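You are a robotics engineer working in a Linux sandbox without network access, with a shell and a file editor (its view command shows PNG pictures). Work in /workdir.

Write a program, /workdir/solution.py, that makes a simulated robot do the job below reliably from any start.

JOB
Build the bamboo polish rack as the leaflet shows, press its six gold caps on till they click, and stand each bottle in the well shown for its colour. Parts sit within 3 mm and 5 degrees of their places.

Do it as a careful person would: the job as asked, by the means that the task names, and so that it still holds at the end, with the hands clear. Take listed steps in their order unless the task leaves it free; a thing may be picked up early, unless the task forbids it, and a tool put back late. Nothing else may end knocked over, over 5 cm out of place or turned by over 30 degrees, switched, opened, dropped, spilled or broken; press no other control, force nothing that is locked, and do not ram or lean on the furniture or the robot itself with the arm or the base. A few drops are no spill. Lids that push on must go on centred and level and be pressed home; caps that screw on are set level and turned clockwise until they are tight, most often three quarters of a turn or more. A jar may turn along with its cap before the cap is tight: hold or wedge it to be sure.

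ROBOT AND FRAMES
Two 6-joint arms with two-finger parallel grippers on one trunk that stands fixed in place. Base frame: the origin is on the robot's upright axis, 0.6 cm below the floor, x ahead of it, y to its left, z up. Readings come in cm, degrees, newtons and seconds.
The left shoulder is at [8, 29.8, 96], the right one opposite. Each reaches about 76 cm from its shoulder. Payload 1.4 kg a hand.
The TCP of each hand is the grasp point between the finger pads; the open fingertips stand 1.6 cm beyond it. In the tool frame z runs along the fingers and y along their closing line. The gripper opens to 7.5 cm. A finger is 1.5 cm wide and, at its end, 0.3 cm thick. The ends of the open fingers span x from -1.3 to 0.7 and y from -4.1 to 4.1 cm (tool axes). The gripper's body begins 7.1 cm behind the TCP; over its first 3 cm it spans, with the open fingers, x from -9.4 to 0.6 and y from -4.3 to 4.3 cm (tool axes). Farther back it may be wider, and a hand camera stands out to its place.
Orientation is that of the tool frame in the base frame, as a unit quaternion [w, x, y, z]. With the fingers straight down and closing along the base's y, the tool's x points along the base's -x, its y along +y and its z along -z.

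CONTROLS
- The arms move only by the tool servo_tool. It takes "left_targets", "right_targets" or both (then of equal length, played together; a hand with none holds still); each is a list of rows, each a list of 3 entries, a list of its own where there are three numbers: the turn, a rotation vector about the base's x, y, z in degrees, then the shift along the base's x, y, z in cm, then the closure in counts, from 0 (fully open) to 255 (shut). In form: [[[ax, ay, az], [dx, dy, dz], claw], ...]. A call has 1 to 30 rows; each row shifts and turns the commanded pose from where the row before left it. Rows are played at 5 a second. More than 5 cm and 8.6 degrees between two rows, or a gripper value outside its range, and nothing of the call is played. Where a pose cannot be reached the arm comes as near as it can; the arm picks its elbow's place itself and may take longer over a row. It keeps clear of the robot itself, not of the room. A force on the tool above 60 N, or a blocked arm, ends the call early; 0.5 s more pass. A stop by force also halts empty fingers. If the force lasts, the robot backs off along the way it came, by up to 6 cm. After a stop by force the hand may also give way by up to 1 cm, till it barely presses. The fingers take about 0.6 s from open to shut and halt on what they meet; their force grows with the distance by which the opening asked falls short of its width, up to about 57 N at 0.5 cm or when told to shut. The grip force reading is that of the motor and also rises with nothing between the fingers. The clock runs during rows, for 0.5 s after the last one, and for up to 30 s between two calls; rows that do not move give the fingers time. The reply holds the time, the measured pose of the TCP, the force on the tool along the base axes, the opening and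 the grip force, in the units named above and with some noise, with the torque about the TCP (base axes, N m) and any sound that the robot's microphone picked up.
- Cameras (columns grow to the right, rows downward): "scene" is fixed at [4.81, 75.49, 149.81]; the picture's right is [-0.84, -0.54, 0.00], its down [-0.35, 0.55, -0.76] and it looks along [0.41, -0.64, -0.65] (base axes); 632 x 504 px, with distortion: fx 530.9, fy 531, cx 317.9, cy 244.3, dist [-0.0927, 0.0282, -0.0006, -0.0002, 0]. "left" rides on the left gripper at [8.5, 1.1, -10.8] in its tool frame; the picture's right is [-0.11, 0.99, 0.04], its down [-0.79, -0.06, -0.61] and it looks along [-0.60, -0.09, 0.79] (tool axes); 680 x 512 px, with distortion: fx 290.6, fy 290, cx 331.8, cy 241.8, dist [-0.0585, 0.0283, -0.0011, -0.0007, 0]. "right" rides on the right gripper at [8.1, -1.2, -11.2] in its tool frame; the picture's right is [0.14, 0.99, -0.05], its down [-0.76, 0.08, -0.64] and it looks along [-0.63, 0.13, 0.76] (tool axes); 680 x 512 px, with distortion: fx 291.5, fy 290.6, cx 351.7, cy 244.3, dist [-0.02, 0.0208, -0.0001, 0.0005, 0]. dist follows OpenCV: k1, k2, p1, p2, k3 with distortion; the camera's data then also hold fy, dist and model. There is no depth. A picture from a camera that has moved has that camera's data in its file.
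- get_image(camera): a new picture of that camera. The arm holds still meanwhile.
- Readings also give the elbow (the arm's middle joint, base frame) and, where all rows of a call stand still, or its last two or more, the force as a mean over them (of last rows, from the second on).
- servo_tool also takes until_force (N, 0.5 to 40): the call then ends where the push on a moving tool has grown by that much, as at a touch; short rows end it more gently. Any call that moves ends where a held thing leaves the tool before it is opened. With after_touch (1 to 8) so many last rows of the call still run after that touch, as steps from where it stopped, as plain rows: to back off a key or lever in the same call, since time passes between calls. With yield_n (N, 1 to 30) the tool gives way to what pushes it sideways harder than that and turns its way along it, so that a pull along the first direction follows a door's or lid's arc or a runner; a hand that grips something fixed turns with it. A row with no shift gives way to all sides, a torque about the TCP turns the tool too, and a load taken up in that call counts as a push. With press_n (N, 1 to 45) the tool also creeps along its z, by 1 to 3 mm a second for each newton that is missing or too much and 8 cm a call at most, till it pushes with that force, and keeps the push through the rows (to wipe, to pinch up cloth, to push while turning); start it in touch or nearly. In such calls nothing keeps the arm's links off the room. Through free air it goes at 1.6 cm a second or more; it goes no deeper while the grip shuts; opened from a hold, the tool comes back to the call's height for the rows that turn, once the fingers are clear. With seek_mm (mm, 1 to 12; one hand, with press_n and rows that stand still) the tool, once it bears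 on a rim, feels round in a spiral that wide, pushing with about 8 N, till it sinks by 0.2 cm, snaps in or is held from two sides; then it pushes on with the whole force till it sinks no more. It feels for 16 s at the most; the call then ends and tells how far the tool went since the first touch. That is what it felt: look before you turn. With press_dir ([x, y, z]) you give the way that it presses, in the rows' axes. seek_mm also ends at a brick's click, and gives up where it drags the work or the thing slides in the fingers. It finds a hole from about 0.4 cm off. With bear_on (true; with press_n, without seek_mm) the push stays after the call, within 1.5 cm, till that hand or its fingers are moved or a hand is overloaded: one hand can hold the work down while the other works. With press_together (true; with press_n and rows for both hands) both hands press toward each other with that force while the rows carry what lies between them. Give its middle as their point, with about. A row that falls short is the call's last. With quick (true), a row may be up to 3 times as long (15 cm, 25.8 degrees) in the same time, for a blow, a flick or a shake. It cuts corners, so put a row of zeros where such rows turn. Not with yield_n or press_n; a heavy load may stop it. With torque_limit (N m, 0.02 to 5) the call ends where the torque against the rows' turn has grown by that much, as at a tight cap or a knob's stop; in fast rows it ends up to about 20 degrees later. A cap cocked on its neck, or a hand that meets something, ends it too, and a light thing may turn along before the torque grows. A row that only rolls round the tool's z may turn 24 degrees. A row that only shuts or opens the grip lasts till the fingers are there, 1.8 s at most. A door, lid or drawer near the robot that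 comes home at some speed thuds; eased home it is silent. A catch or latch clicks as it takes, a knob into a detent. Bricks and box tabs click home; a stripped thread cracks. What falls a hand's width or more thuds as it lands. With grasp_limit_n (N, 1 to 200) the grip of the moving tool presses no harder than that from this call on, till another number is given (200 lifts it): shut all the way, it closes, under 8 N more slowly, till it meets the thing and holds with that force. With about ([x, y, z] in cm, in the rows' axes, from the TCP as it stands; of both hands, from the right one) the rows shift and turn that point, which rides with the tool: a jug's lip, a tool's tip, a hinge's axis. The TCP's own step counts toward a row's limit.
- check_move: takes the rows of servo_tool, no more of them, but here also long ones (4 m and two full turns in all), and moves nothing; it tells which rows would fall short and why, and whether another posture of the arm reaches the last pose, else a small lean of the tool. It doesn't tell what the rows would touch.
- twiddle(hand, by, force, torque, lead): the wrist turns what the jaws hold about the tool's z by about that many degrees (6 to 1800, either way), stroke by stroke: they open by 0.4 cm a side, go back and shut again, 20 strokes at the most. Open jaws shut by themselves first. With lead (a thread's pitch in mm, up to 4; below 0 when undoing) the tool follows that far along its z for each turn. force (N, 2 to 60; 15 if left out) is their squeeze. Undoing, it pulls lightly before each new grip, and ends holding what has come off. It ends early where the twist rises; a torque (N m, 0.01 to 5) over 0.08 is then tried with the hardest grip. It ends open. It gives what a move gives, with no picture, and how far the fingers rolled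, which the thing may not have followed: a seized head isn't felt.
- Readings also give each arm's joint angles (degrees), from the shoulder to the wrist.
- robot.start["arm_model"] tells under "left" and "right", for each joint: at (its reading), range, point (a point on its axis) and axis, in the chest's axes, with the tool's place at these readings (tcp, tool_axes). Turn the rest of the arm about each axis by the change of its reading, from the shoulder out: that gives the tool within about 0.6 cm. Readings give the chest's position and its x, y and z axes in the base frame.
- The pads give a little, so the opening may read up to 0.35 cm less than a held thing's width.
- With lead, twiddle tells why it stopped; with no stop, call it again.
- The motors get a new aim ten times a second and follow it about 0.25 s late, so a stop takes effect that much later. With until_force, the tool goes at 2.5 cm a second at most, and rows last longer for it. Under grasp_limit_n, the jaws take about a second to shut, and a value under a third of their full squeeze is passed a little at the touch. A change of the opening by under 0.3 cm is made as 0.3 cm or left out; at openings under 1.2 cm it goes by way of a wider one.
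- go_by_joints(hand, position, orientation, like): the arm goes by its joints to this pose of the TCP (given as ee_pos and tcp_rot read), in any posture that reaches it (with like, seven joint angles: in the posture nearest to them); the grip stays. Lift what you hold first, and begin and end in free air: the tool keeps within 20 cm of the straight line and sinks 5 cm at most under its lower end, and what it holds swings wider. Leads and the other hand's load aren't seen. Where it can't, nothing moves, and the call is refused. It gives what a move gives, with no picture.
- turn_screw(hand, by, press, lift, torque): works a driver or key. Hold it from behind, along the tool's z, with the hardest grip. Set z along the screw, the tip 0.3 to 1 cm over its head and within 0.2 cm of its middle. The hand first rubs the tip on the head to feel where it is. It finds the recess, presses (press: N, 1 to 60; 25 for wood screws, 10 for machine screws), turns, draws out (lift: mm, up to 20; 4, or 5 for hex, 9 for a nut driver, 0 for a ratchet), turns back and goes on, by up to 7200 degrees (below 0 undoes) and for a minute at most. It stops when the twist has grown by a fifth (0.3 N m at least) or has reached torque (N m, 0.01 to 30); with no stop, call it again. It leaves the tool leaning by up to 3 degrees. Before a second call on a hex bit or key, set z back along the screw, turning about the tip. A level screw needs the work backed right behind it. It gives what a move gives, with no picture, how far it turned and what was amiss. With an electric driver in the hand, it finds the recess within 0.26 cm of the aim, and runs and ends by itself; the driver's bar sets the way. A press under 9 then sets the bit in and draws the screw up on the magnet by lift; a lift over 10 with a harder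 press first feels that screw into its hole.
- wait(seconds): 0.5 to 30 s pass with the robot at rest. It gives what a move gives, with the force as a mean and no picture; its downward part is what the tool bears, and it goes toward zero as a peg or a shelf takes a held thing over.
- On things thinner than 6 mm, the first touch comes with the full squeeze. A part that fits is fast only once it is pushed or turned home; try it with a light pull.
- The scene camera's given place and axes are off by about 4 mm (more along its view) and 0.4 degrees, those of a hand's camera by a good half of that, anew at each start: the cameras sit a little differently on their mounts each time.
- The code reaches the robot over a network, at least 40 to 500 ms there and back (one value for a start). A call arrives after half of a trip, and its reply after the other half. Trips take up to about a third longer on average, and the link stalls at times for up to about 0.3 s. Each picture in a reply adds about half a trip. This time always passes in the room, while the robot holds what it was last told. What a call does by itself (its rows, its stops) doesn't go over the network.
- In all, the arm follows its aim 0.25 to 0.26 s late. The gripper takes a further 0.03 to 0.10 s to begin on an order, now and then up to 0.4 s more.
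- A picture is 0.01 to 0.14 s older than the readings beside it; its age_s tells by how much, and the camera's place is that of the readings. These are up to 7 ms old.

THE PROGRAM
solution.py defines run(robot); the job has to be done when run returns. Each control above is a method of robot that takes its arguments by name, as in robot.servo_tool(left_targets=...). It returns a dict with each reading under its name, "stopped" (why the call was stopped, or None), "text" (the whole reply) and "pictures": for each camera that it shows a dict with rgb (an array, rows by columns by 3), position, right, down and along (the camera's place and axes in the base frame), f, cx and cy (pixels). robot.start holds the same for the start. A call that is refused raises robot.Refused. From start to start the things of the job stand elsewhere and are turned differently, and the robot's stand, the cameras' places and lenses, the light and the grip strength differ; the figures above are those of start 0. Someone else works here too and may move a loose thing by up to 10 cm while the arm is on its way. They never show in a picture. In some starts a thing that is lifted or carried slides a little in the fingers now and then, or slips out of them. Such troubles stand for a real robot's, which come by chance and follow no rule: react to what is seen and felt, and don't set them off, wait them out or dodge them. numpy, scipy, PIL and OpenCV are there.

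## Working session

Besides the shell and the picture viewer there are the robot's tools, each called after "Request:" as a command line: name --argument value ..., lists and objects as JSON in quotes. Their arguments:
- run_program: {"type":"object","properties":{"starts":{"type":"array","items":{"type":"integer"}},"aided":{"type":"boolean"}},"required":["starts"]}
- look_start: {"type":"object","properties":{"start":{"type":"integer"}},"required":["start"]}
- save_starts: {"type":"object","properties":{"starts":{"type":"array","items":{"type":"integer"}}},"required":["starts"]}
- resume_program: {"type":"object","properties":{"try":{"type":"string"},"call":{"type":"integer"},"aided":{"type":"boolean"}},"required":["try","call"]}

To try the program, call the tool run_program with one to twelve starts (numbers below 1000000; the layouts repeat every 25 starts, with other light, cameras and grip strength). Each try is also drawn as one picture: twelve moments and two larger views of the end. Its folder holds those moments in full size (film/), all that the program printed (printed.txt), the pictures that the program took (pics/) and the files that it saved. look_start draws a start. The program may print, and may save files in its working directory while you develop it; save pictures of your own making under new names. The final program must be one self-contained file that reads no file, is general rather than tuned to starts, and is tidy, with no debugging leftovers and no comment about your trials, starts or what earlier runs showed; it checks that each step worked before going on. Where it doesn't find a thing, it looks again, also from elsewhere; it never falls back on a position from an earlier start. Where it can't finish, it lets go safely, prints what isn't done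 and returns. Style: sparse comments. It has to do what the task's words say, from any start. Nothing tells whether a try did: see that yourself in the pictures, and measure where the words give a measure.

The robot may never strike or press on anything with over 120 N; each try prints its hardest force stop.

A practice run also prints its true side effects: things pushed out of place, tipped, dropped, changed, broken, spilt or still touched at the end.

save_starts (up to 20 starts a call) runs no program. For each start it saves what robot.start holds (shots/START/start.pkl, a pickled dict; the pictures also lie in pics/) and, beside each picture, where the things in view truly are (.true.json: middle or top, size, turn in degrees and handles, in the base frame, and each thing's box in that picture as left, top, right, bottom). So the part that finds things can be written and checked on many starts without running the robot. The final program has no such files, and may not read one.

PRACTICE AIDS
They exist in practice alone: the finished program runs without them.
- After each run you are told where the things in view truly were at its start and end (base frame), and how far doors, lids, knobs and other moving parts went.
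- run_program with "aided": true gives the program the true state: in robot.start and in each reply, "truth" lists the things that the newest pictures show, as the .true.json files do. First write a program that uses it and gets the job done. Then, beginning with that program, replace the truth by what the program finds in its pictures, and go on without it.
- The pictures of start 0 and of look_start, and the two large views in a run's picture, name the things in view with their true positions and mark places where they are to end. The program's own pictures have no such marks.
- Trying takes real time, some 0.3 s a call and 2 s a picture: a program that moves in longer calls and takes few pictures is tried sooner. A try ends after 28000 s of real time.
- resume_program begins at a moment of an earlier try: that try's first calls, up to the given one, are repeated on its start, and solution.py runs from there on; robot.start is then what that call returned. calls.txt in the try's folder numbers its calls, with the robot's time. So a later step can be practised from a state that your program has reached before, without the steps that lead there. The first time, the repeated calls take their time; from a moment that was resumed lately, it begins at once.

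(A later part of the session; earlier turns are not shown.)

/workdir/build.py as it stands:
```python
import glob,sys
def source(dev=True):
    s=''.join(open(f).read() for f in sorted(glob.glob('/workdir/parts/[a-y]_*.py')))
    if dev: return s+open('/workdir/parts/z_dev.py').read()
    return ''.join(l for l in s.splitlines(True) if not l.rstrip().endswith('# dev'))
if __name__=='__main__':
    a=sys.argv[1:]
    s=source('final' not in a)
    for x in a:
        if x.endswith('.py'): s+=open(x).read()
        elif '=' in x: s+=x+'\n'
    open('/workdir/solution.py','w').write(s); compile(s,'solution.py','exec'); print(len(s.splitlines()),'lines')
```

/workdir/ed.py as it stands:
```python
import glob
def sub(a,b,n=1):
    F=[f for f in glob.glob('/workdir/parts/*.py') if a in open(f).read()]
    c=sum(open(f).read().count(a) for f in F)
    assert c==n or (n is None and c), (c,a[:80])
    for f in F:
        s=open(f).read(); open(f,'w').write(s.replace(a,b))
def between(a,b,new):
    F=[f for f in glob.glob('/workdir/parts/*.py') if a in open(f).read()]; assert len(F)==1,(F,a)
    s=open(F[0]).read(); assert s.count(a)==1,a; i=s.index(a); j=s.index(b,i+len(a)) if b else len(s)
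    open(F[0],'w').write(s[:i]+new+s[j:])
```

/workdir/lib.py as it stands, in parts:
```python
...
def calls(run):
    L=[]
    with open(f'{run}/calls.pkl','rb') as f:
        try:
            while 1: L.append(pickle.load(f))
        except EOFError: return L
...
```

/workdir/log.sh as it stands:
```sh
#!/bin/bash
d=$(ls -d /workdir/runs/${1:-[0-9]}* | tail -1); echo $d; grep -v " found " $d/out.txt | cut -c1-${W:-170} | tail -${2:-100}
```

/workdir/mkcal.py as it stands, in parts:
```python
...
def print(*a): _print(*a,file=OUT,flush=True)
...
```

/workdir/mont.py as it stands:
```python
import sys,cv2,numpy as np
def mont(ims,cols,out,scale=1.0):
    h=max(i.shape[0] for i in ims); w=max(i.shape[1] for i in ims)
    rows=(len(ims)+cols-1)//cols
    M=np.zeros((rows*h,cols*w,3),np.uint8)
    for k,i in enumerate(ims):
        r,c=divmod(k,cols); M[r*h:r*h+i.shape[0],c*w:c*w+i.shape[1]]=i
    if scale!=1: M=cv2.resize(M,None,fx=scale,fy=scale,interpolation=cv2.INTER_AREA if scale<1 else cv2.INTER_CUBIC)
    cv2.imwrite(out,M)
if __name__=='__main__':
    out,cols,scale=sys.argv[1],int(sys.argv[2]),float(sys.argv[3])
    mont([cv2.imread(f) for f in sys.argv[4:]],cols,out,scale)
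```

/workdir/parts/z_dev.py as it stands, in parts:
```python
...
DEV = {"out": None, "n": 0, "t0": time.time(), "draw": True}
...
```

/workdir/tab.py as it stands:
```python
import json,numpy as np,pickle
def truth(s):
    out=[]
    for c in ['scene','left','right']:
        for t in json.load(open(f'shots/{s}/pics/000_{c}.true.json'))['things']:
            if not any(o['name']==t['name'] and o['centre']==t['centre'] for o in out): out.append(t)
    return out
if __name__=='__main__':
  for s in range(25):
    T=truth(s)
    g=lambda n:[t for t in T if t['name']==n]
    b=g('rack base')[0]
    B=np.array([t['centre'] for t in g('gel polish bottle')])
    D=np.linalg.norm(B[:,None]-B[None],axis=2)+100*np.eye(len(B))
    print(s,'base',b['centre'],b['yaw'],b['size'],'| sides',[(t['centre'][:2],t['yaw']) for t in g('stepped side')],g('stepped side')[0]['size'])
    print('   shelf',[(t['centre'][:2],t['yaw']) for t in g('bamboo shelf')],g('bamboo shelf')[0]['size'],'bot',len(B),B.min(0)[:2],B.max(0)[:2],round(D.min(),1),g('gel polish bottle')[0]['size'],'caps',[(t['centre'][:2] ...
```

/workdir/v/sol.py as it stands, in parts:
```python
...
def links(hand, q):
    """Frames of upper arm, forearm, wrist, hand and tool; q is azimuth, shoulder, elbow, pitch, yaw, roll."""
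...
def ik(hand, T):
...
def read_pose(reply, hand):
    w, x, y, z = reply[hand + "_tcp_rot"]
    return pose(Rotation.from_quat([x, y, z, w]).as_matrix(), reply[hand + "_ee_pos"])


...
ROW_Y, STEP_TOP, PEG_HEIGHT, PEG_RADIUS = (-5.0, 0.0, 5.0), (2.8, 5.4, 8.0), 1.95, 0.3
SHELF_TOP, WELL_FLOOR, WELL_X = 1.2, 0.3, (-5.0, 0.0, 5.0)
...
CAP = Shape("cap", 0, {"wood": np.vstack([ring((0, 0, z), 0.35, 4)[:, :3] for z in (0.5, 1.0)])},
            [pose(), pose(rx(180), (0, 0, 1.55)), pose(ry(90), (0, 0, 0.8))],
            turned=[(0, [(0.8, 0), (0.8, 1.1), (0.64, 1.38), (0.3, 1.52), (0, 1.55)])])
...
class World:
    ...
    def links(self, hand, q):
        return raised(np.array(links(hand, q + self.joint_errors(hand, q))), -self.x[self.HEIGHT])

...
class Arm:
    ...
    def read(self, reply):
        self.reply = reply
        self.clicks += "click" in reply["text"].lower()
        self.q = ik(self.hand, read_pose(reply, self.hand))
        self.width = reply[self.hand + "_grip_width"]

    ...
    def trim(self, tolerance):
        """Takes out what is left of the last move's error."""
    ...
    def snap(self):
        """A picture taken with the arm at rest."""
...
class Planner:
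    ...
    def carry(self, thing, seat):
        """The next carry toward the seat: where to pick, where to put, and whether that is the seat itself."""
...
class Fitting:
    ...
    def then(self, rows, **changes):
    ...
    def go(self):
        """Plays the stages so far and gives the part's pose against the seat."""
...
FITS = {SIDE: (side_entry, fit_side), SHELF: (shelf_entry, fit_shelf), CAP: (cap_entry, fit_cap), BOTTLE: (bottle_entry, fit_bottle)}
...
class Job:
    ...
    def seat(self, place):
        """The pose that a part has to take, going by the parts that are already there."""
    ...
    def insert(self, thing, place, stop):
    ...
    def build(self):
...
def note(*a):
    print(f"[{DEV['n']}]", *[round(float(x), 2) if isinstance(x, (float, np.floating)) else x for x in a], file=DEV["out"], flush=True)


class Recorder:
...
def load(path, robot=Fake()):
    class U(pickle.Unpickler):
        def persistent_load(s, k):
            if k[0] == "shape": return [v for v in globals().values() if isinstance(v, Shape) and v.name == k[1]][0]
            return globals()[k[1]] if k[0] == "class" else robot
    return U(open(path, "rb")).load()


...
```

```bash
cd /workdir && W=150 ./log.sh 025 400 | grep -v -e resnap | sed 's/np.float64//g'
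```

```text
/workdir/runs/025_start10
[197]    EST [ 51.6  -21.56  75.04] seat [46.23  4.34 84.44] [([44.7, -4.4, 83.0], 0, [82.4, 83.6]), ([51.5, -21.4, 74.9], 0, [74.2, 75.7])]
[198]   trim [-0.    0.08 -0.08]
[199]   grip 1.35 1.51 56.3
[201]   fit cap14:1.00
[201]    EST [ 51.43 -21.67  78.21] seat [46.22  4.36 84.43] [([44.7, -4.4, 83.0], 0, [82.4, 83.6]), ([51.3, -21.5, 78.1], 1, [77.4, 78.9])]
[203]   fit cap14:0.86
[203]    EST [46.05  4.64 88.73] seat [46.27  4.35 84.39] [([44.7, -4.4, 83.0], 0, [82.4, 83.6]), ([45.9, 4.6, 88.6], 16, [87.6, 89.6])]
[205]   fit cap14:0.79
[205]    EST [45.77  4.5  86.07] seat [46.26  4.35 84.42] [([44.7, -4.4, 83.0], 0, [82.4, 83.6]), ([45.6, 4.4, 86.0], 16, [85.0, 86.9])]
[206]   trim [ 0.08  0.03 -0.  ]
[207]   at [15.75 -0.31  0.19] [ 0.03 -0.28  0.55] F [0.0, 0.7, 1.6] asked (16, 0, 0) (0, -0.15, (0.7096692465160368)) (0, 0, -1.5) [0. 0. 0
[207]    EST [45.78  4.41 84.95] seat [46.26  4.35 84.42] [([44.7, -4.4, 83.0], 0, [82.4, 83.6]), ([45.5, 4.4, 84.9], 16, [84.0, 85.9])]
[208]   at [15.72 -0.16 -0.19] [0.2  0.4  0.35] F [-4.0, -1.9, 0.3] asked (16, 0, 0) (0, 0.1, (0.5096692465160368)) (0, 1.5, -1.5) [0. 0. 0.
[208]    EST [46.42  4.12 84.75] seat [46.26  4.35 84.42] [([44.7, -4.4, 83.0], 0, [82.5, 83.6]), ([46.0, 4.3, 84.7], 15, [83.7, 85.6])]
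[209]   at [ 0.22  0.25 -0.38] [0.08 0.23 0.07] F [-6.4, -4.9, -0.2] asked (0, 0, 0) (0, 0, (0.10966924651603682)) (0, 0.3, -1.5) [0. 0. 0.]
[209]    EST [46.47  4.22 84.49] seat [46.26  4.35 84.42] [([44.7, -4.4, 83.0], 0, [82.4, 83.6]), ([46.2, 4.3, 84.5], 0, [83.7, 85.2])]
[210]   at [-0.15 -0.04 -0.29] [0.05 0.18 0.05] F [-5.9, -4.2, 0.5] asked (0, 0, 0) (0, 0, (0.10966924651603682)) (0, 0, -3) [0. 0. 0.]
[210]    EST [46.43  4.27 84.47] seat [46.26  4.35 84.42] [([44.7, -4.4, 83.0], 0, [82.4, 83.6]), ([46.2, 4.3, 84.5], 0, [83.7, 85.2])]
[211]   at [-0.22 -0.13 -0.18] [-0.02  0.12 -0.05] F [0.9, 1.5, 5.7] asked (0, 0, 0) (0, 0, (0.10966924651603682)) (0, 0, -6) [0. 0. 0.]
[211]    EST [46.38  4.35 84.37] seat [46.26  4.35 84.42] [([44.7, -4.4, 83.0], 0, [82.4, 83.6]), ([46.2, 4.3, 84.5], 0, [83.7, 85.2])]
[212]   at [-0.4  -0.28 -0.06] [ 0.01  0.06 -0.21] F [0.8, 0.4, 9.3] asked (0, 0, 0) (0, 0, (0.10966924651603682)) (0, 0, -10) [0. 0. 0.]
[212]    EST [46.32  4.33 84.21] seat [46.26  4.35 84.42] [([44.7, -4.4, 83.0], 0, [82.4, 83.6]), ([46.2, 4.3, 84.4], 0, [83.7, 85.2])]
[213]   at [-0.75 -0.39 -0.07] [ 0.11 -0.11 -0.44] F [-3.0, -2.3, 11.1] asked (0, 0, 0) (0, 0, (0.10966924651603682)) (0, 0, -15) [0. 0. 0.]
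[213]    EST [46.14  4.26 83.98] seat [46.26  4.35 84.42] [([44.7, -4.4, 83.0], 0, [82.4, 83.6]), ([46.2, 4.3, 84.4], 0, [83.7, 85.2])]
[214] TEXT ['heard: snap']
[214]   at [-1.03 -0.57 -0.14] [ 0.08 -0.18 -0.65] F [2.7, 1.5, 18.2] asked (0, 0, 0) (0, 0, (0.10966924651603682)) (0, 0, -20) [0. 0. 0.]
[214]    EST [46.08  4.31 83.77] seat [46.26  4.35 84.42] [([44.7, -4.4, 83.0], 0, [82.4, 83.6]), ([46.2, 4.3, 84.3], 0, [83.6, 85.1])]
[215]   at [-1.45 -1.01 -0.21] [ 0.21 -0.35 -0.97] F [-0.2, -0.8, 20.1] asked (0, 0, 0) (0, 0, (0.10966924651603682)) (0, 0, -25) [0. 0. 0.]
[215]    EST [45.9   4.22 83.45] seat [46.26  4.35 84.42] [([44.7, -4.4, 83.0], 0, [82.4, 83.6]), ([46.2, 4.3, 84.3], 0, [83.6, 85.1])]
[216]   at [-0.32 -0.01 -0.27] [0.01 0.25 0.1 ] F [6.0, 5.2, 0.3] asked (0, 0, 0) (0, 0, (0.10966924651603682)) (0, 0, -1) [0. 0. 0.]
[216]    EST [46.51  4.3  84.52] seat [46.26  4.35 84.42] [([44.7, -4.4, 83.0], 0, [82.4, 83.6]), ([46.2, 4.3, 84.4], 0, [83.6, 85.1])]
[219]    EST [46.42  4.3  84.43] seat [46.32  4.3  84.41] [([44.7, -4.4, 83.0], 0, [82.4, 83.6]), ([46.2, 4.4, 84.4], 0, [83.6, 85.1])]
[219]   seated [-0.22 -0.06 -0.37 -0.02  0.1   0.02] 0.85
```

```bash
cd /workdir
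python3 - <<'E'
from ed import *
sub('''self.clicks += "click" in reply["text"].lower()''','''self.clicks += any(sound in reply["text"] for sound in ("snap", "click"))''')
E
cat > x_cal.py <<'E'
def run(robot):
    robot = Recorder(robot, 195); job, = load('/workdir/runs/021_start10/state/195_step.pkl', robot); w = job.world; s = w.scale
    cap = min(w.all(CAP), key=lambda t: np.linalg.norm(t.local[:2, 3] - (51.5, -21.4))); place = (CAP, 2, 1)
    pick, stop, final = job.planner.carry(cap, job.seat(place)); arm = pick.arm
    def show():
        note('   TRUE', [(t['centre'], t['tilt']) for t in arm.reply['truth'] if t['centre'][2] > 82 or t['name'] == 'locking cap'])
    def fit(fitting, s):
        tip = (PEG_HEIGHT - SHELF_TOP) * s
        if arm.held is cap:
            note(fitting.seat[:3, 3] + UP * (w.x[0] + .775 * s))
            for y in np.arange(-0.8, 0.81, 0.1):
                fitting.then(4, turn=(0, 0, 0), offset=(0, y, tip + 0.5), force=(0, 0, 0)).then(2)
                fitting.then(3, offset=(0, y, 0.2)).then(1, force=(0, 0, -1.5)).go(); show()
            fitting.then(3, offset=(0, 0, tip + .6), force=(0, 0, 0)).then(5, turn=(16, 0, 0), offset=(0, -.15, tip + .6)).go(); arm.trim(.1)
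        clicks = arm.clicks
        fitting.then(3, offset=(0, -0.15, tip)).then(2, force=(0, 0, -1.5))
        fitting.then(4, offset=(0, 0.1, tip - 0.2), force=(0, 1.5, -1.5))
        fitting.then(6, turn=(0, 0, 0), offset=(0, 0, tip - 0.6), force=(0, 0.3, -1.5)).go()
        for force in (3, 8, 13, 18, 23, 28):
            fitting.then(2, force=(0, 0, -force)).go()
            if arm.held is cap: show()
            if arm.clicks > clicks: break
        fitting.then(6, force=(0, 0, -1)).go()
        return True
    FITS[CAP] = cap_entry, fit
    job.pick(cap, pick); job.insert(cap, place, stop)
    DEV['stop'] = 11
    job.build()
E
python3 build.py x_cal.py
```

```text
1873 lines
```

Request:
resume_program --try "021_start10" --call 195 --aided true

```text
start 10: the program ran to its end; ended at 599 s after 164 calls; force stops 0; side effects: rack cap was dropped, not set down; picture: runs/026_start10/film.png
truly, at the start (base frame, cm): rack base middle [39.8, -3.5, 75.0], turned -100.0 degrees; stepped side middle [44.3, 24.0, 79.4], turned 169.0 degrees; stepped side middle [49.1, 23.1, 79.4], turned 169.0 degrees; bamboo shelf middle [24.2, -31.9, 74.8], turned -90.0 degrees; gel polish bottle middle [29.6, 34.2, 77.5], turned -10.0 degrees; gel polish bottle middle [21.5, 30.4, 77.5], turned 23.0 degrees; gel polish bottle middle [29.3, 39.3, 77.5], turned -132.0 degrees; bamboo shelf middle [31.3, -31.5, 74.8], turned -86.0 degrees; gel polish bottle middle [43.3, 38.1, 77.5], turned -38.0 degrees; gel polish bottle middle [36.5, 39.9, 77.5], turned -50.0 degrees; gel polish bottle middle [24.9, 11.6, 77.5], turned 15.0 degrees; bamboo shelf middle [39.1, -32.5, 74.8], turned -78.0 degrees; gel polish bottle middle [21.3, 19.5, 77.5],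 turned 19.0 degrees; gel polish bottle middle [24.0, 24.6, 77.5], turned 85.0 degrees; gel polish bottle middle [32.2, 15.4, 77.5], turned -63.0 degrees; locking cap middle [51.5, -21.4, 74.9], turned 32.0 degrees
truly, at the end (base frame, cm): rack base middle [39.9, -3.5, 75.0], turned -100.0 degrees; stepped side middle [38.4, -12.3, 79.6], turned -100.0 degrees; stepped side middle [41.5, 5.2, 79.6], turned -100.0 degrees; bamboo shelf middle [35.3, -2.8, 78.1], turned 80.0 degrees; gel polish bottle middle [29.6, 34.2, 77.5], turned -10.0 degrees; gel polish bottle middle [21.5, 30.4, 77.5], turned 23.0 degrees; gel polish bottle middle [29.3, 39.3, 77.5], turned -132.0 degrees; bamboo shelf middle [40.0, -3.6, 80.6], turned 80.0 degrees; gel polish bottle middle [43.3, 38.1, 77.5], turned -38.0 degrees; gel polish bottle middle [36.5, 39.9, 77.5], turned -50.0 degrees; gel polish bottle middle [24.9, 11.6, 77.5], turned 15.0 degrees; bamboo shelf middle [44.7, -4.4, 83.0], turned 80.0 degrees; gel polish bottle middle [21.3, 19.5, 77.5], turned 19.0 degrees; gel polish bottle middle [24.0, 24.6, 77.5], turned 85.0 degrees; gel polish bottle middle [32.2, 15.4, 77.5], turned -63.0 degrees; locking cap middle [43.1, -13.1, 84.4], turned 52.0 degrees
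```

```bash
cd /workdir && W=150 ./log.sh 026 400 | grep -v -e resnap -e trim -e ' fit ' | sed 's/np.float64//g; s/asked.*//'
```

```text
/workdir/runs/026_start10
[199]   grip 1.35 1.51 56.2
[206] [ 43.13 -13.18  84.42]
[207]   at [ 0.11  0.28 -0.23] [-0.04 -0.68  0.67] F [4.6, 2.7, 5.1] 
[207]    TRUE [([44.7, -4.4, 83.0], 0), ([42.4, -13.0, 85.0], 1)]
[208]   at [ 0.2   0.33 -0.12] [-0.07 -0.54  0.64] F [1.4, 0.5, 6.8] 
[208]    TRUE [([44.7, -4.4, 83.0], 0), ([42.5, -13.0, 85.0], 0)]
[209]   at [ 0.24  0.24 -0.13] [ 0.04 -0.47  0.61] F [0.4, -0.2, 5.3] 
[209]    TRUE [([44.7, -4.4, 83.0], 0), ([42.5, -13.1, 85.0], 0)]
[210]   at [ 0.23  0.25 -0.13] [ 0.05 -0.3   0.66] F [3.5, 2.0, 4.6] 
[210]    TRUE [([44.7, -4.4, 83.0], 0), ([42.7, -13.1, 85.0], 0)]
[211]   at [ 0.32  0.32 -0.24] [ 0.04 -0.16  0.66] F [1.0, -0.1, 5.3] 
[211]    TRUE [([44.7, -4.4, 83.0], 0), ([42.8, -13.1, 85.0], 0)]
[212]   at [ 0.47  0.25 -0.03] [ 0.01 -0.11  0.64] F [0.5, 0.7, 7.0] 
[212]    TRUE [([44.7, -4.3, 83.0], 0), ([42.9, -13.1, 85.0], 0)]
[213]   at [ 0.14  0.4  -0.24] [0.1  0.07 0.15] F [3.1, 2.4, 3.8] 
[213]    TRUE [([44.7, -4.4, 83.0], 0), ([43.0, -13.2, 84.5], 1)]
[214]   at [-0.05  0.27 -0.12] [ 0.05 -0.05  0.17] F [4.2, 1.4, 2.4] 
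[214]    TRUE [([44.6, -4.4, 83.0], 0), ([43.0, -13.2, 84.5], 1)]
[215]   at [-0.07  0.3  -0.23] [0.11 0.11 0.52] F [3.9, 2.9, 5.5] 
[215]    TRUE [([44.6, -4.4, 83.0], 0), ([43.1, -13.2, 84.9], 1)]
[216]   at [ 0.12  0.41 -0.24] [0.08 0.27 0.65] F [1.7, 1.4, 4.5] 
[216]    TRUE [([44.7, -4.4, 83.0], 0), ([43.2, -13.2, 85.0], 1)]
[217]   at [ 0.17  0.3  -0.14] [0.04 0.43 0.64] F [-3.1, -0.3, 2.5] 
[217]    TRUE [([44.7, -4.4, 83.0], 0), ([43.4, -13.2, 85.0], 1)]
[218]   at [ 0.16  0.32 -0.25] [0.06 0.5  0.64] F [2.1, 0.7, 5.4] 
[218]    TRUE [([44.7, -4.4, 83.0], 0), ([43.5, -13.2, 85.0], 0)]
[219]   at [ 0.11  0.41 -0.13] [-0.01  0.56  0.65] F [2.6, 1.3, 7.5] 
[219]    TRUE [([44.7, -4.4, 83.0], 0), ([43.6, -13.2, 85.0], 0)]
[220]   at [ 0.13  0.33 -0.14] [0.14 0.77 0.62] F [-5.6, -2.1, 2.6] 
[220]    TRUE [([44.7, -4.4, 83.0], 0), ([43.7, -13.3, 85.0], 0)]
[221]   at [0.25 0.39 0.  ] [0.11 0.81 0.64] F [1.0, 0.6, 5.4] 
[221]    TRUE [([44.7, -4.4, 83.0], 0), ([43.8, -13.3, 85.0], 0)]
[222]   at [ 0.23  0.4  -0.25] [0.12 0.85 0.63] F [-5.3, -0.9, 2.7] 
[222]    TRUE [([44.7, -4.4, 83.0], 0), ([43.8, -13.3, 85.0], 0)]
[223]   at [-0.07  0.23 -0.13] [0.07 0.91 0.63] F [-3.6, -2.1, 3.6] 
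[223]    TRUE [([44.7, -4.4, 83.0], 0), ([43.9, -13.3, 85.0], 1)]
[224]   at [15.61  0.23 -0.28] [ 0.08 -0.07  1.33] F [-0.2, -0.7, 1.7] 
[228]   at [ 0.38 -0.31  0.2 ] [0.11 0.17 0.15] F [-3.5, -1.6, 1.0] 
[229]   at [ 0.33 -0.22  0.32] [0.04 0.15 0.1 ] F [-1.9, -0.8, 2.0] 
[229]    TRUE [([44.7, -4.4, 83.0], 0), ([43.1, -13.1, 84.5], 1)]
[230]   at [ 0.03 -0.38  0.19] [ 0.02  0.07 -0.04] F [-3.0, -1.0, 5.2] 
[230]    TRUE [([44.7, -4.4, 83.0], 0), ([43.1, -13.1, 84.5], 1)]
[231]   at [-0.1  -0.35  0.45] [-0.06 -0.   -0.16] F [-0.2, -0.1, 12.1] 
[231]    TRUE [([44.7, -4.4, 83.0], 0), ([43.1, -13.1, 84.4], 1)]
[232] TEXT ['heard: snap']
[232]   at [-0.24 -0.12  0.21] [ 0.01 -0.   -0.35] F [0.0, 0.5, 14.0] 
[232]    TRUE [([44.7, -4.4, 83.0], 0), ([43.1, -13.2, 84.3], 1)]
[233]   at [ 0.29 -0.13  0.33] [-0.03  0.06  0.04] F [-1.1, -0.8, 0.7] 
[236]   seated [ 0.28 -0.14  0.35  0.    0.09  0.06] 0.5
[236] CARRY cap (2, -1) right tilt 24 [0.   0.   0.99] 0.04 0.17 True
[241]   grip 1.4 1.51 55.6
[249]   at [0.21 0.32 0.17] [-0.08  0.15  0.01] F [-0.2, -1.0, 0.5] 
[250]   at [0.07 0.53 0.1 ] [-0.08  0.14 -0.03] F [-0.8, 0.9, 1.2] 
[251]   at [-0.4   0.18  0.2 ] [-0.06  0.06 -0.21] F [-0.5, 0.8, 6.1] 
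[252]   at [-0.51  0.11  0.06] [-0.06 -0.03 -0.37] F [0.1, 1.5, 12.8] 
[253]   at [-0.86 -0.16  0.19] [ 0.08 -0.19 -0.55] F [3.5, 2.6, 15.5] 
[254]   at [-1.23 -0.44  0.18] [ 0.09 -0.4  -0.84] F [0.9, 0.7, 20.7] 
[255]   at [-1.53 -0.63  0.05] [ 0.21 -0.5  -1.09] F [0.6, -0.5, 23.8] 
[256]   at [-0.18  0.65 -0.01] [-0.16  0.07  0.08] F [3.2, 3.1, 2.2] 
[259]   seated [-0.21  0.73  0.01 -0.18  0.11  0.05] 0.88
[259] CARRY cap (1, -1) right tilt 12 [0.   0.   0.91] 0.06 0.49 True
[261]   retrack False ['cap', 'cap'] 0.75 0.86
[265]   grip 1.36 1.51 56.0
[274]   at [ 0.35  0.07 -0.13] [0.01 0.17 0.1 ] F [-6.7, -6.5, -0.3] 
[275]   at [ 0.24 -0.05 -0.14] [-0.04  0.12  0.09] F [1.0, 1.0, 1.8] 
[276]   at [0.01 0.01 0.2 ] [-0.14 -0.04 -0.05] F [4.1, 4.1, 7.8] 
[277]   at [-0.1  -0.34  0.06] [-0.07 -0.02 -0.2 ] F [-0.2, -0.5, 11.4] 
[278]   at [-0.08 -0.35  0.18] [-0.1  -0.09 -0.38] F [1.9, 2.7, 17.3] 
[279]   at [-0.19 -0.36  0.17] [-0.06 -0.13 -0.53] F [0.4, 1.3, 22.3] 
[280] TEXT ['heard: snap']
[280]   at [-0.76 -0.75  0.13] [ 0.06 -0.22 -0.86] F [-0.7, -1.0, 23.9] 
[281]   at [ 0.12 -0.07 -0.03] [-0.06  0.1   0.04] F [1.5, 2.3, 0.3] 
[284]   seated [ 0.11  0.05 -0.03 -0.01  0.08  0.  ] 0.81
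[284] CARRY cap (1, 1) right tilt 12 [0.   0.   0.91] 0.07 0.35 True
[289]   grip 1.4 1.51 55.7
[300]   at [0.6  0.22 0.44] [-0.05  0.2   0.12] F [-5.3, -1.6, 0.4] 
[301]   at [0.39 0.09 0.43] [-0.04  0.15  0.1 ] F [0.1, -0.7, 0.7] 
[302]   at [ 0.31 -0.27  0.52] [0.02 0.13 0.02] F [-0.4, -0.4, 4.0] 
[303]   at [ 0.04 -0.07  0.53] [-0.03  0.07 -0.09] F [-3.9, -2.7, 8.2] 
[304]   at [-0.02 -0.43  0.51] [ 0.    0.   -0.19] F [-3.5, -1.4, 12.6] 
[305]   at [-0.26 -0.32  0.4 ] [ 0.02 -0.03 -0.29] F [-2.6, -1.0, 16.8] 
[306]   at [-0.38 -0.33  0.39] [ 0.04 -0.08 -0.39] F [-1.8, -0.8, 21.5] 
[307]   at [-0.06  0.06  0.3 ] [-0.07  0.11  0.29] F [-2.9, -1.6, -0.9] 
[310]   retrack False ['cap'] 0.87 0.83
[310]   seated [ 0.1   0.05  0.28 -0.02  0.12  0.24] 0.88
[310] CARRY cap (0, -1) right tilt 12 [0.   0.   0.91] 0.06 0.5 True
[316]   grip 1.36 1.51 56.0
[324]   at [0.6  0.14 0.07] [0.09 0.24 0.02] F [-1.8, -1.6, 0.3] 
[325]   at [ 0.03 -0.14  0.03] [ 0.07  0.22 -0.04] F [-4.6, -4.8, 2.6] 
[326]   at [ 0.15 -0.03  0.16] [ 0.01  0.14 -0.14] F [1.5, 2.0, 8.3] 
[327]   at [ 0.03 -0.06  0.38] [ 0.03  0.05 -0.29] F [-0.5, -0.5, 10.4] 
[328]   at [-0.2   0.04  0.26] [ 0.02 -0.02 -0.42] F [-0.2, -0.1, 17.0] 
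[329]   at [-0.5  -0.58  0.45] [ 0.05 -0.13 -0.57] F [-1.4, -2.4, 20.2] 
[330]   at [-0.83 -0.7   0.3 ] [ 0.2  -0.17 -0.84] F [-1.2, -1.5, 23.8] 
[331]   at [-0.08 -0.18  0.37] [0.01 0.13 0.04] F [-3.7, -5.9, 1.9] 
[334]   retrack False ['cap'] 0.75 0.78
[334]   seated [ 0.03 -0.1   0.41 -0.01  0.1   0.06] 0.42
[334] CARRY cap (0, 1) right tilt 34 [0.   0.   1.03] 0.03 1.24 True
[338]   grip 1.39 1.51 56.2
[341] TEXT ["right hand out of reach, approached as far as the arm can: row 24 (row 24: the arm would meet the robot's body; short by 0.7 cm and 0.0 d
[343] TEXT ["right hand out of reach, approached as far as the arm can: row 2 (row 2: the arm would meet the robot's body; short by 1.5 cm and 0.0 deg
[343] resync right [ 0.38  5.82  3.42 -8.32  0.41  0.84]
[345] TEXT ["right hand out of reach, approached as far as the arm can: row 1 (row 1: the arm would meet the robot's body; short by 0.5 cm and 0.0 deg
[345] resync right [ 0.56  6.45  3.62 -9.12  0.5   0.92]
[346] TEXT ["right hand out of reach, approached as far as the arm can: row 1 (row 1: the arm would meet the robot's body; short by 3.6 cm and 1.0 deg
[347] TEXT ["right hand out of reach, approached as far as the arm can: row 1 (row 1: the arm would meet the robot's body; short by 1.7 cm and 1.0 deg
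[349] TEXT ["right hand out of reach, approached as far as the arm can: row 5 (row 5: the arm would meet the robot's body; short by 0.3 cm and 1.0 deg
[349]   at [16.23  0.51 -0.2 ] [-0.43  0.07  4.64] F [1.1, 0.2, 0.9] 
[350] TEXT ["right hand out of reach, approached as far as the arm can: row 1 (row 1: the arm would meet the robot's body; short by 0.4 cm and 1.0 deg
[350]   at [16.23  0.51 -0.2 ] [-0.43  0.07  4.64] F [1.0, 1.2, -0.5] 
[351] TEXT ["right hand out of reach, approached as far as the arm can: row 1 (row 1: the arm would meet the robot's body; short by 1.0 cm and 2.0 deg
[351]   at [16.23  0.51 -0.2 ] [-0.43  0.07  4.64] F [-0.5, -0.7, -0.3] 
[352] TEXT ["right hand out of reach, approached as far as the arm can: row 1 (row 1: the arm would meet the robot's body; short by 1.0 cm and 2.0 deg
[352]   at [16.23  0.51 -0.2 ] [-0.43  0.07  4.64] F [1.3, 0.3, 1.2] 
[353] TEXT ["right hand out of reach, approached as far as the arm can: row 1 (row 1: the arm would meet the robot's body; short by 1.0 cm and 2.0 deg
[353]   at [16.23  0.51 -0.2 ] [-0.43  0.07  4.64] F [0.3, 0.2, -0.3] 
[354] TEXT ["right hand out of reach, approached as far as the arm can: row 1 (row 1: the arm would meet the robot's body; short by 1.0 cm and 2.0 deg
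[354]   at [16.23  0.51 -0.2 ] [-0.43  0.07  4.64] F [0.3, 0.6, 0.7] 
[355]   at [14.8  -0.85 -0.57] [ 0.52 -0.77  4.38] F [2.6, 0.9, -1.2] 
[356]   at [29.79 10.07 -1.54] [-6.36  5.84  8.61] F [0.0, -1.1, 2.2] 
[358] resync right [ -1.95 -19.5    5.57  65.25  -9.63  33.95]
[359]   seated [29.79 10.07 -1.54 -6.36  5.84  8.61] None
```

```bash
cd /workdir && grep TEXT runs/026*/out.txt | sed -n 3,4p; ls runs/026*/state; python3 - <<'E'
from lib import *
C={c[0]:c for c in calls('runs/026_start10')}
for n in (341,343,345,349): r=C[n][3]; print(r['right_joint angles'],r['right_ee_pos'],[L[:3,3] for L in links('right',ik('right',read_pose(r,'right')))], r['stopped'])
E
cat > x_cal.py <<'E'
def run(robot):
    robot = Recorder(robot, 236); job, = load('/workdir/runs/026_start10/state/236_step.pkl', robot); w = job.world; s = w.scale
    def fit(fitting, s):
        tip = (PEG_HEIGHT - SHELF_TOP) * s; arm = fitting.arm
        clicks = arm.clicks
        fitting.then(3, offset=(0, -0.15, tip)).then(2, force=(0, 0, -1.5))
        fitting.then(4, offset=(0, 0.1, tip - 0.2), force=(0, 1.5, -1.5))
        fitting.then(6, turn=(0, 0, 0), offset=(0, 0, tip - 0.6), force=(0, 0.3, -1.5)).go()
        for k in range(3):
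            for force in (8, 14, 20, 26):
                fitting.then(2, offset=(0, 0, .1), force=(0, 0, -force)).go()
                if arm.clicks > clicks: break
            arm.snap()
            fitting.then(6, force=(0, 0, -1)).go(); arm.snap()
            if arm.clicks > clicks: break
            fitting.then(3, offset=(0, 0, 0.45), force=(0, 0, 0)).go(); arm.snap()
            fitting.then(3, offset=(0, 0, 0.15), force=(0, 0, -1.5)).go()
        return True
    FITS[CAP] = cap_entry, fit
    DEV['stop'] = 10
    job.build()
E
python3 build.py x_cal.py
```

```text
[341] TEXT ["right hand out of reach, approached as far as the arm can: row 24 (row 24: the arm would meet the robot's body; short by 0.7 cm and 0.0 degrees)"]
[343] TEXT ["right hand out of reach, approached as far as the arm can: row 2 (row 2: the arm would meet the robot's body; short by 1.5 cm and 0.0 degrees)"]
206_fit.pkl
236_step.pkl
248_fit.pkl
259_step.pkl
273_fit.pkl
284_step.pkl
299_fit.pkl
310_step.pkl
323_fit.pkl
334_step.pkl
348_fit.pkl
359_step.pkl
[53.9, 0.4, 0.0, 142.5, 3.2, 131.4, 53.2] [31.6, -9.16, 86.59] [array([  7.18, -28.39,  96.  ]), array([  7.26, -28.28, 122.4 ]), array([ 18.82, -12.46, 106.51]), array([ 21.26,  -9.13, 100.38]), array([31.6 , -9.16, 86.59])] None
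[54.0, 0.8, 0.0, 142.6, 2.5, 131.5, 53.1] [31.6, -9.04, 86.45] [array([  7.18, -28.38,  96.  ]), array([  7.36, -28.13, 122.4 ]), array([ 18.8 , -12.39, 106.34]), array([ 21.23,  -9.04, 100.22]), array([31.6 , -9.04, 86.45])] None
[54.0, 0.8, 0.0, 142.6, 2.5, 131.5, 53.1] [31.61, -9.05, 86.44] [array([  7.18, -28.38,  96.  ]), array([  7.36, -28.13, 122.4 ]), array([ 18.81, -12.4 , 106.33]), array([ 21.24,  -9.05, 100.21]), array([31.61, -9.05, 86.44])] None
[54.4, 1.1, 0.0, 142.6, 2.5, 131.9, 53.9] [31.53, -8.93, 86.35] [array([  7.17, -28.37,  96.  ]), array([  7.45, -27.98, 122.4 ]), array([ 18.74, -12.23, 106.24]), array([ 21.13,  -8.9 , 100.09]), array([31.53, -8.93, 86.35])] None
1866 lines
```

Request:
resume_program --try "026_start10" --call 236 --aided true

```text
start 10: the program ran to its end; ended at 624 s after 168 calls; force stops 0; side effects: none; picture: runs/027_start10/film.png
truly, at the start (base frame, cm): rack base middle [39.8, -3.5, 75.0], turned -100.0 degrees; stepped side middle [44.3, 24.0, 79.4], turned 169.0 degrees; stepped side middle [49.1, 23.1, 79.4], turned 169.0 degrees; bamboo shelf middle [24.2, -31.9, 74.8], turned -90.0 degrees; gel polish bottle middle [29.6, 34.2, 77.5], turned -10.0 degrees; gel polish bottle middle [21.5, 30.4, 77.5], turned 23.0 degrees; gel polish bottle middle [29.3, 39.3, 77.5], turned -132.0 degrees; bamboo shelf middle [31.3, -31.5, 74.8], turned -86.0 degrees; gel polish bottle middle [43.3, 38.1, 77.5], turned -38.0 degrees; gel polish bottle middle [36.5, 39.9, 77.5], turned -50.0 degrees; gel polish bottle middle [24.9, 11.6, 77.5], turned 15.0 degrees; bamboo shelf middle [39.1, -32.5, 74.8], turned -78.0 degrees; gel polish bottle middle [21.3, 19.5, 77.5], turned 19.0 degrees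; gel polish bottle middle [24.0, 24.6, 77.5], turned 85.0 degrees; gel polish bottle middle [32.2, 15.4, 77.5], turned -63.0 degrees; locking cap middle [51.5, -21.4, 74.9], turned 32.0 degrees
truly, at the end (base frame, cm): rack base middle [39.9, -3.5, 75.0], turned -100.0 degrees; stepped side middle [38.3, -12.3, 79.6], turned -100.0 degrees; stepped side middle [41.5, 5.2, 79.6], turned -100.0 degrees; bamboo shelf middle [35.2, -2.8, 78.1], turned 80.0 degrees; gel polish bottle middle [29.6, 34.2, 77.5], turned -10.0 degrees; gel polish bottle middle [21.5, 30.4, 77.5], turned 23.0 degrees; gel polish bottle middle [29.3, 39.3, 77.5], turned -132.0 degrees; bamboo shelf middle [39.9, -3.5, 80.6], turned 80.0 degrees; gel polish bottle middle [43.3, 38.1, 77.5], turned -38.0 degrees; gel polish bottle middle [36.5, 39.9, 77.5], turned -50.0 degrees; gel polish bottle middle [24.9, 11.6, 77.5], turned 15.0 degrees; bamboo shelf middle [44.6, -4.4, 83.0], turned 80.0 degrees; gel polish bottle middle [21.3, 19.5, 77.5], turned 19.0 degrees; gel polish bottle middle [24.0, 24.6, 77.5], turned 85.0 degrees; gel polish bottle middle [32.2, 15.4, 77.5], turned -63.0 degrees; locking cap middle [43.0, -13.1, 84.4], turned 52.0 degrees
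```

```bash
cd /workdir && W=150 ./log.sh 027 400 | grep -v -e resnap -e trim -e ' fit ' | sed 's/np.float64//g; s/asked.*//'
```

```text
/workdir/runs/027_start10
[236] CARRY cap (2, -1) right tilt 24 [0.   0.   0.99] 0.04 0.17 True
[241]   grip 1.4 1.51 55.6
[251]   at [ 0.14  0.24 -0.11] [0.05 0.18 0.03] F [-2.6, -2.0, -0.5] 
[252]   at [-0.44 -0.33 -0.01] [ 0.02  0.1  -0.15] F [3.8, 3.4, 6.6] 
[253]   at [-0.67 -0.03 -0.22] [ 0.08 -0.03 -0.42] F [-1.0, 0.2, 12.4] 
[254]   at [-1.05 -0.49 -0.14] [ 0.08 -0.28 -0.64] F [1.6, -0.1, 16.3] 
[255]   at [-1.51 -1.    0.1 ] [ 0.23 -0.44 -1.02] F [1.1, 0.6, 21.5] 
[257]   at [-0.05  0.29 -0.34] [-0.1   0.17  0.04] F [-4.3, -2.7, 0.2] 
[259]   at [-0.33  0.11 -0.32] [0.01 0.14 0.49] F [-1.4, -0.7, -1.1] 
[261]   at [-0.23  0.16 -0.32] [0.03 0.03 0.02] F [-2.0, -1.8, 0.2] 
[262]   at [-0.45  0.1  -0.19] [-0.07 -0.11 -0.23] F [1.2, -0.1, 7.9] 
[263]   at [-0.76 -0.27 -0.22] [-0.04 -0.23 -0.42] F [1.8, 2.3, 12.2] 
[264]   at [-0.91 -0.46  0.11] [ 0.03 -0.41 -0.69] F [-1.8, -1.6, 16.5] 
[265]   at [-1.44 -0.74 -0.25] [ 0.28 -0.46 -1.06] F [-0.2, 0.9, 22.2] 
[267]   at [-0.07  0.36 -0.07] [-0.04  0.04 -0.  ] F [-5.1, -4.9, 0.6] 
[269]   at [-0.29  0.26 -0.31] [-0.04  0.06  0.54] F [-6.8, -6.0, -1.4] 
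[271]   at [-0.23  0.15 -0.22] [0.02 0.11 0.02] F [2.7, 2.7, 2.5] 
[272]   at [-0.63  0.13 -0.06] [ 0.05  0.05 -0.22] F [0.7, 0.1, 7.7] 
[273]   at [-1.03 -0.3  -0.08] [ 0.16 -0.1  -0.44] F [-3.3, -2.7, 10.8] 
[274]   at [-1.15 -0.55 -0.13] [ 0.17 -0.26 -0.67] F [1.0, 1.9, 17.5] 
[275]   at [-1.69 -0.96  0.13] [ 0.34 -0.41 -1.05] F [-1.2, -0.2, 21.8] 
[277]   at [-0.5   0.38 -0.12] [-0.04  0.07  0.01] F [-5.5, -5.2, 0.1] 
[279]   at [-0.46  0.28 -0.18] [0.02 0.16 0.33] F [1.1, 2.5, -0.4] 
[281]   at [-0.37  0.35 -0.29] [-0.01  0.09  0.03] F [2.7, 2.1, 2.5] 
[284]   seated [-0.34  0.29 -0.36 -0.1   0.13  0.01] 0.77
[284] CARRY cap (1, -1) right tilt 12 [0.   0.   0.91] 0.06 0.49 True
[286]   retrack False ['cap'] 0.83 0.93
[289]   grip 1.36 1.51 55.7
[297]   at [0.53 0.18 0.  ] [0.06 0.26 0.15] F [1.5, 2.8, 1.1] 
[298]   at [ 0.07 -0.09  0.08] [ 0.04  0.17 -0.09] F [-2.8, -2.6, 5.7] 
[299]   at [-0.05  0.02  0.08] [ 0.02  0.12 -0.24] F [1.9, 2.0, 14.3] 
[300]   at [-0.28 -0.03  0.3 ] [ 0.01 -0.03 -0.43] F [1.5, 2.4, 17.6] 
[301] TEXT ['heard: snap']
[301]   at [-0.48 -0.18  0.4 ] [-0.04 -0.19 -0.71] F [-1.6, -2.1, 21.9] 
[303]   at [0.17 0.15 0.1 ] [0.04 0.18 0.  ] F [-3.9, -3.9, -0.6] 
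[307]   retrack False ['cap'] 0.89 0.89
[307]   seated [ 0.11  0.09  0.17  0.01  0.15 -0.05] 0.81
[307] CARRY cap (1, 1) right tilt 12 [0.   0.   0.91] 0.07 0.35 True
[314]   grip 1.4 1.51 55.5
[322]   at [ 0.65 -0.41  0.13] [0.16 0.21 0.03] F [-5.4, -2.3, 0.9] 
[323]   at [ 0.17 -0.24  0.25] [ 0.05  0.08 -0.03] F [2.7, 1.4, 6.3] 
[324]   at [-0.07 -0.24  0.12] [ 0.12  0.06 -0.2 ] F [-1.3, 0.0, 11.2] 
[325]   at [-0.4  -0.51  0.22] [ 0.14 -0.01 -0.31] F [-0.1, -0.3, 15.5] 
[326]   at [-0.38 -0.54  0.34] [ 0.1  -0.14 -0.44] F [-1.4, 0.1, 20.9] 
[329]   at [0.13 0.   0.26] [0.09 0.14 0.13] F [-1.5, -0.7, -2.1] 
[331]   at [ 0.26 -0.11  0.25] [0.04 0.16 0.54] F [0.7, 0.5, -0.4] 
[333]   at [ 0.02 -0.01  0.25] [0.09 0.01 0.04] F [-0.1, 0.0, 2.3] 
[334]   at [-0.09 -0.01  0.13] [ 0.11  0.01 -0.04] F [1.5, 1.1, 7.1] 
[335]   at [-0.06 -0.25  0.12] [ 0.11 -0.03 -0.2 ] F [1.5, 1.7, 14.1] 
[336]   at [-0.39 -0.28  0.11] [ 0.11 -0.12 -0.31] F [-0.6, -1.8, 16.0] 
[337]   at [-0.51 -0.4   0.11] [ 0.19 -0.19 -0.47] F [-0.2, -0.3, 22.3] 
[339]   at [ 0.03 -0.02  0.25] [0.05 0.03 0.07] F [-0.2, -0.3, 2.8] 
[341]   at [0.14 0.   0.14] [0.05 0.1  0.53] F [1.5, 1.2, -1.0] 
[343]   at [-0.19 -0.13  0.01] [0.11 0.03 0.06] F [-0.7, -1.2, 1.2] 
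[344]   at [-0.31 -0.13  0.01] [ 0.17  0.02 -0.07] F [-2.1, -1.5, 5.8] 
[345]   at [-0.27 -0.38  0.11] [ 0.15 -0.05 -0.18] F [-1.3, 0.1, 10.6] 
[346]   at [-0.4  -0.27  0.11] [ 0.12 -0.12 -0.3 ] F [-2.5, -1.4, 16.2] 
[347]   at [-0.62 -0.53  0.22] [ 0.17 -0.16 -0.42] F [-1.4, -1.6, 20.4] 
[349]   at [-0.09 -0.02  0.25] [0.06 0.   0.07] F [-3.1, -2.2, 2.0] 
[351]   at [ 0.15  0.02 -0.08] [0.04 0.07 0.48] F [-0.4, 0.5, -0.3] 
[353]   at [ 0.03  0.01 -0.09] [0.09 0.01 0.06] F [-1.1, -0.4, 0.8] 
[356]   seated [-0.05 -0.11  0.13  0.02  0.13  0.09] 0.92
[356] CARRY cap (0, -1) right tilt 12 [0.   0.   0.91] 0.06 0.51 True
[361]   grip 1.35 1.51 55.0
[369]   at [ 0.41  0.31 -0.13] [0.02 0.19 0.03] F [-2.0, -2.5, -0.4] 
[370]   at [-0.14 -0.1   0.05] [ 0.01  0.13 -0.12] F [0.2, 2.5, 7.9] 
[371]   at [-0.47 -0.26  0.14] [ 0.01  0.   -0.29] F [1.2, 1.8, 13.8] 
[372]   at [-0.67 -0.28  0.13] [-0.05 -0.23 -0.47] F [-2.8, -2.8, 17.9] 
[373]   at [-0.77 -0.39  0.  ] [-0.04 -0.22 -0.65] F [-1.5, -1.1, 22.3] 
[375]   at [-0.07  0.38 -0.03] [-0.    0.17  0.12] F [5.2, 5.8, 1.3] 
[377]   at [-0.06  0.37  0.08] [-0.05  0.12  0.33] F [1.6, 1.7, -0.1] 
[379]   at [ 0.06  0.51 -0.13] [-0.06  0.06  0.07] F [1.3, 2.5, 1.5] 
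[380]   at [-0.14  0.25 -0.04] [-0.05 -0.   -0.17] F [0.4, 1.0, 9.7] 
[381]   at [-0.26  0.11  0.07] [-0.04 -0.02 -0.29] F [1.6, 1.6, 12.6] 
[382]   at [-0.45 -0.26  0.14] [ 0.01 -0.09 -0.49] F [-1.9, -1.3, 18.8] 
[383]   at [-0.66 -0.39  0.12] [ 0.14 -0.28 -0.78] F [1.1, 1.1, 24.0] 
[385]   at [ 0.08  0.27 -0.03] [-0.06  0.09  0.07] F [0.1, -0.2, 1.3] 
[387]   at [-0.03  0.14  0.07] [-0.08  0.07  0.39] F [3.5, 5.1, -1.2] 
[389]   at [-0.03  0.16 -0.16] [-0.02  0.13  0.04] F [-0.9, -0.8, 2.8] 
[390]   at [-0.26 -0.    0.06] [-0.02  0.01 -0.15] F [-1.3, -1.8, 6.7] 
[391]   at [-0.47 -0.15  0.15] [-0.04 -0.05 -0.29] F [-1.4, -1.2, 12.6] 
[392]   at [-0.46 -0.14  0.04] [-0.02 -0.1  -0.44] F [1.2, 2.6, 18.2] 
[393]   at [-0.77 -0.42  0.23] [ 0.09 -0.38 -0.76] F [1.9, 2.2, 23.3] 
[395]   at [-0.06  0.38 -0.03] [-0.03  0.1   0.08] F [1.0, 2.4, 2.1] 
[397]   at [-0.04  0.15 -0.05] [0.01 0.15 0.42] F [0.3, -0.1, -1.3] 
[401]   at [-0.05  0.25  0.07] [-0.01  0.07  0.03] F [0.2, 1.4, 1.9] 
[404]   seated [-0.04  0.32  0.08 -0.01  0.05  0.05] 0.5
```

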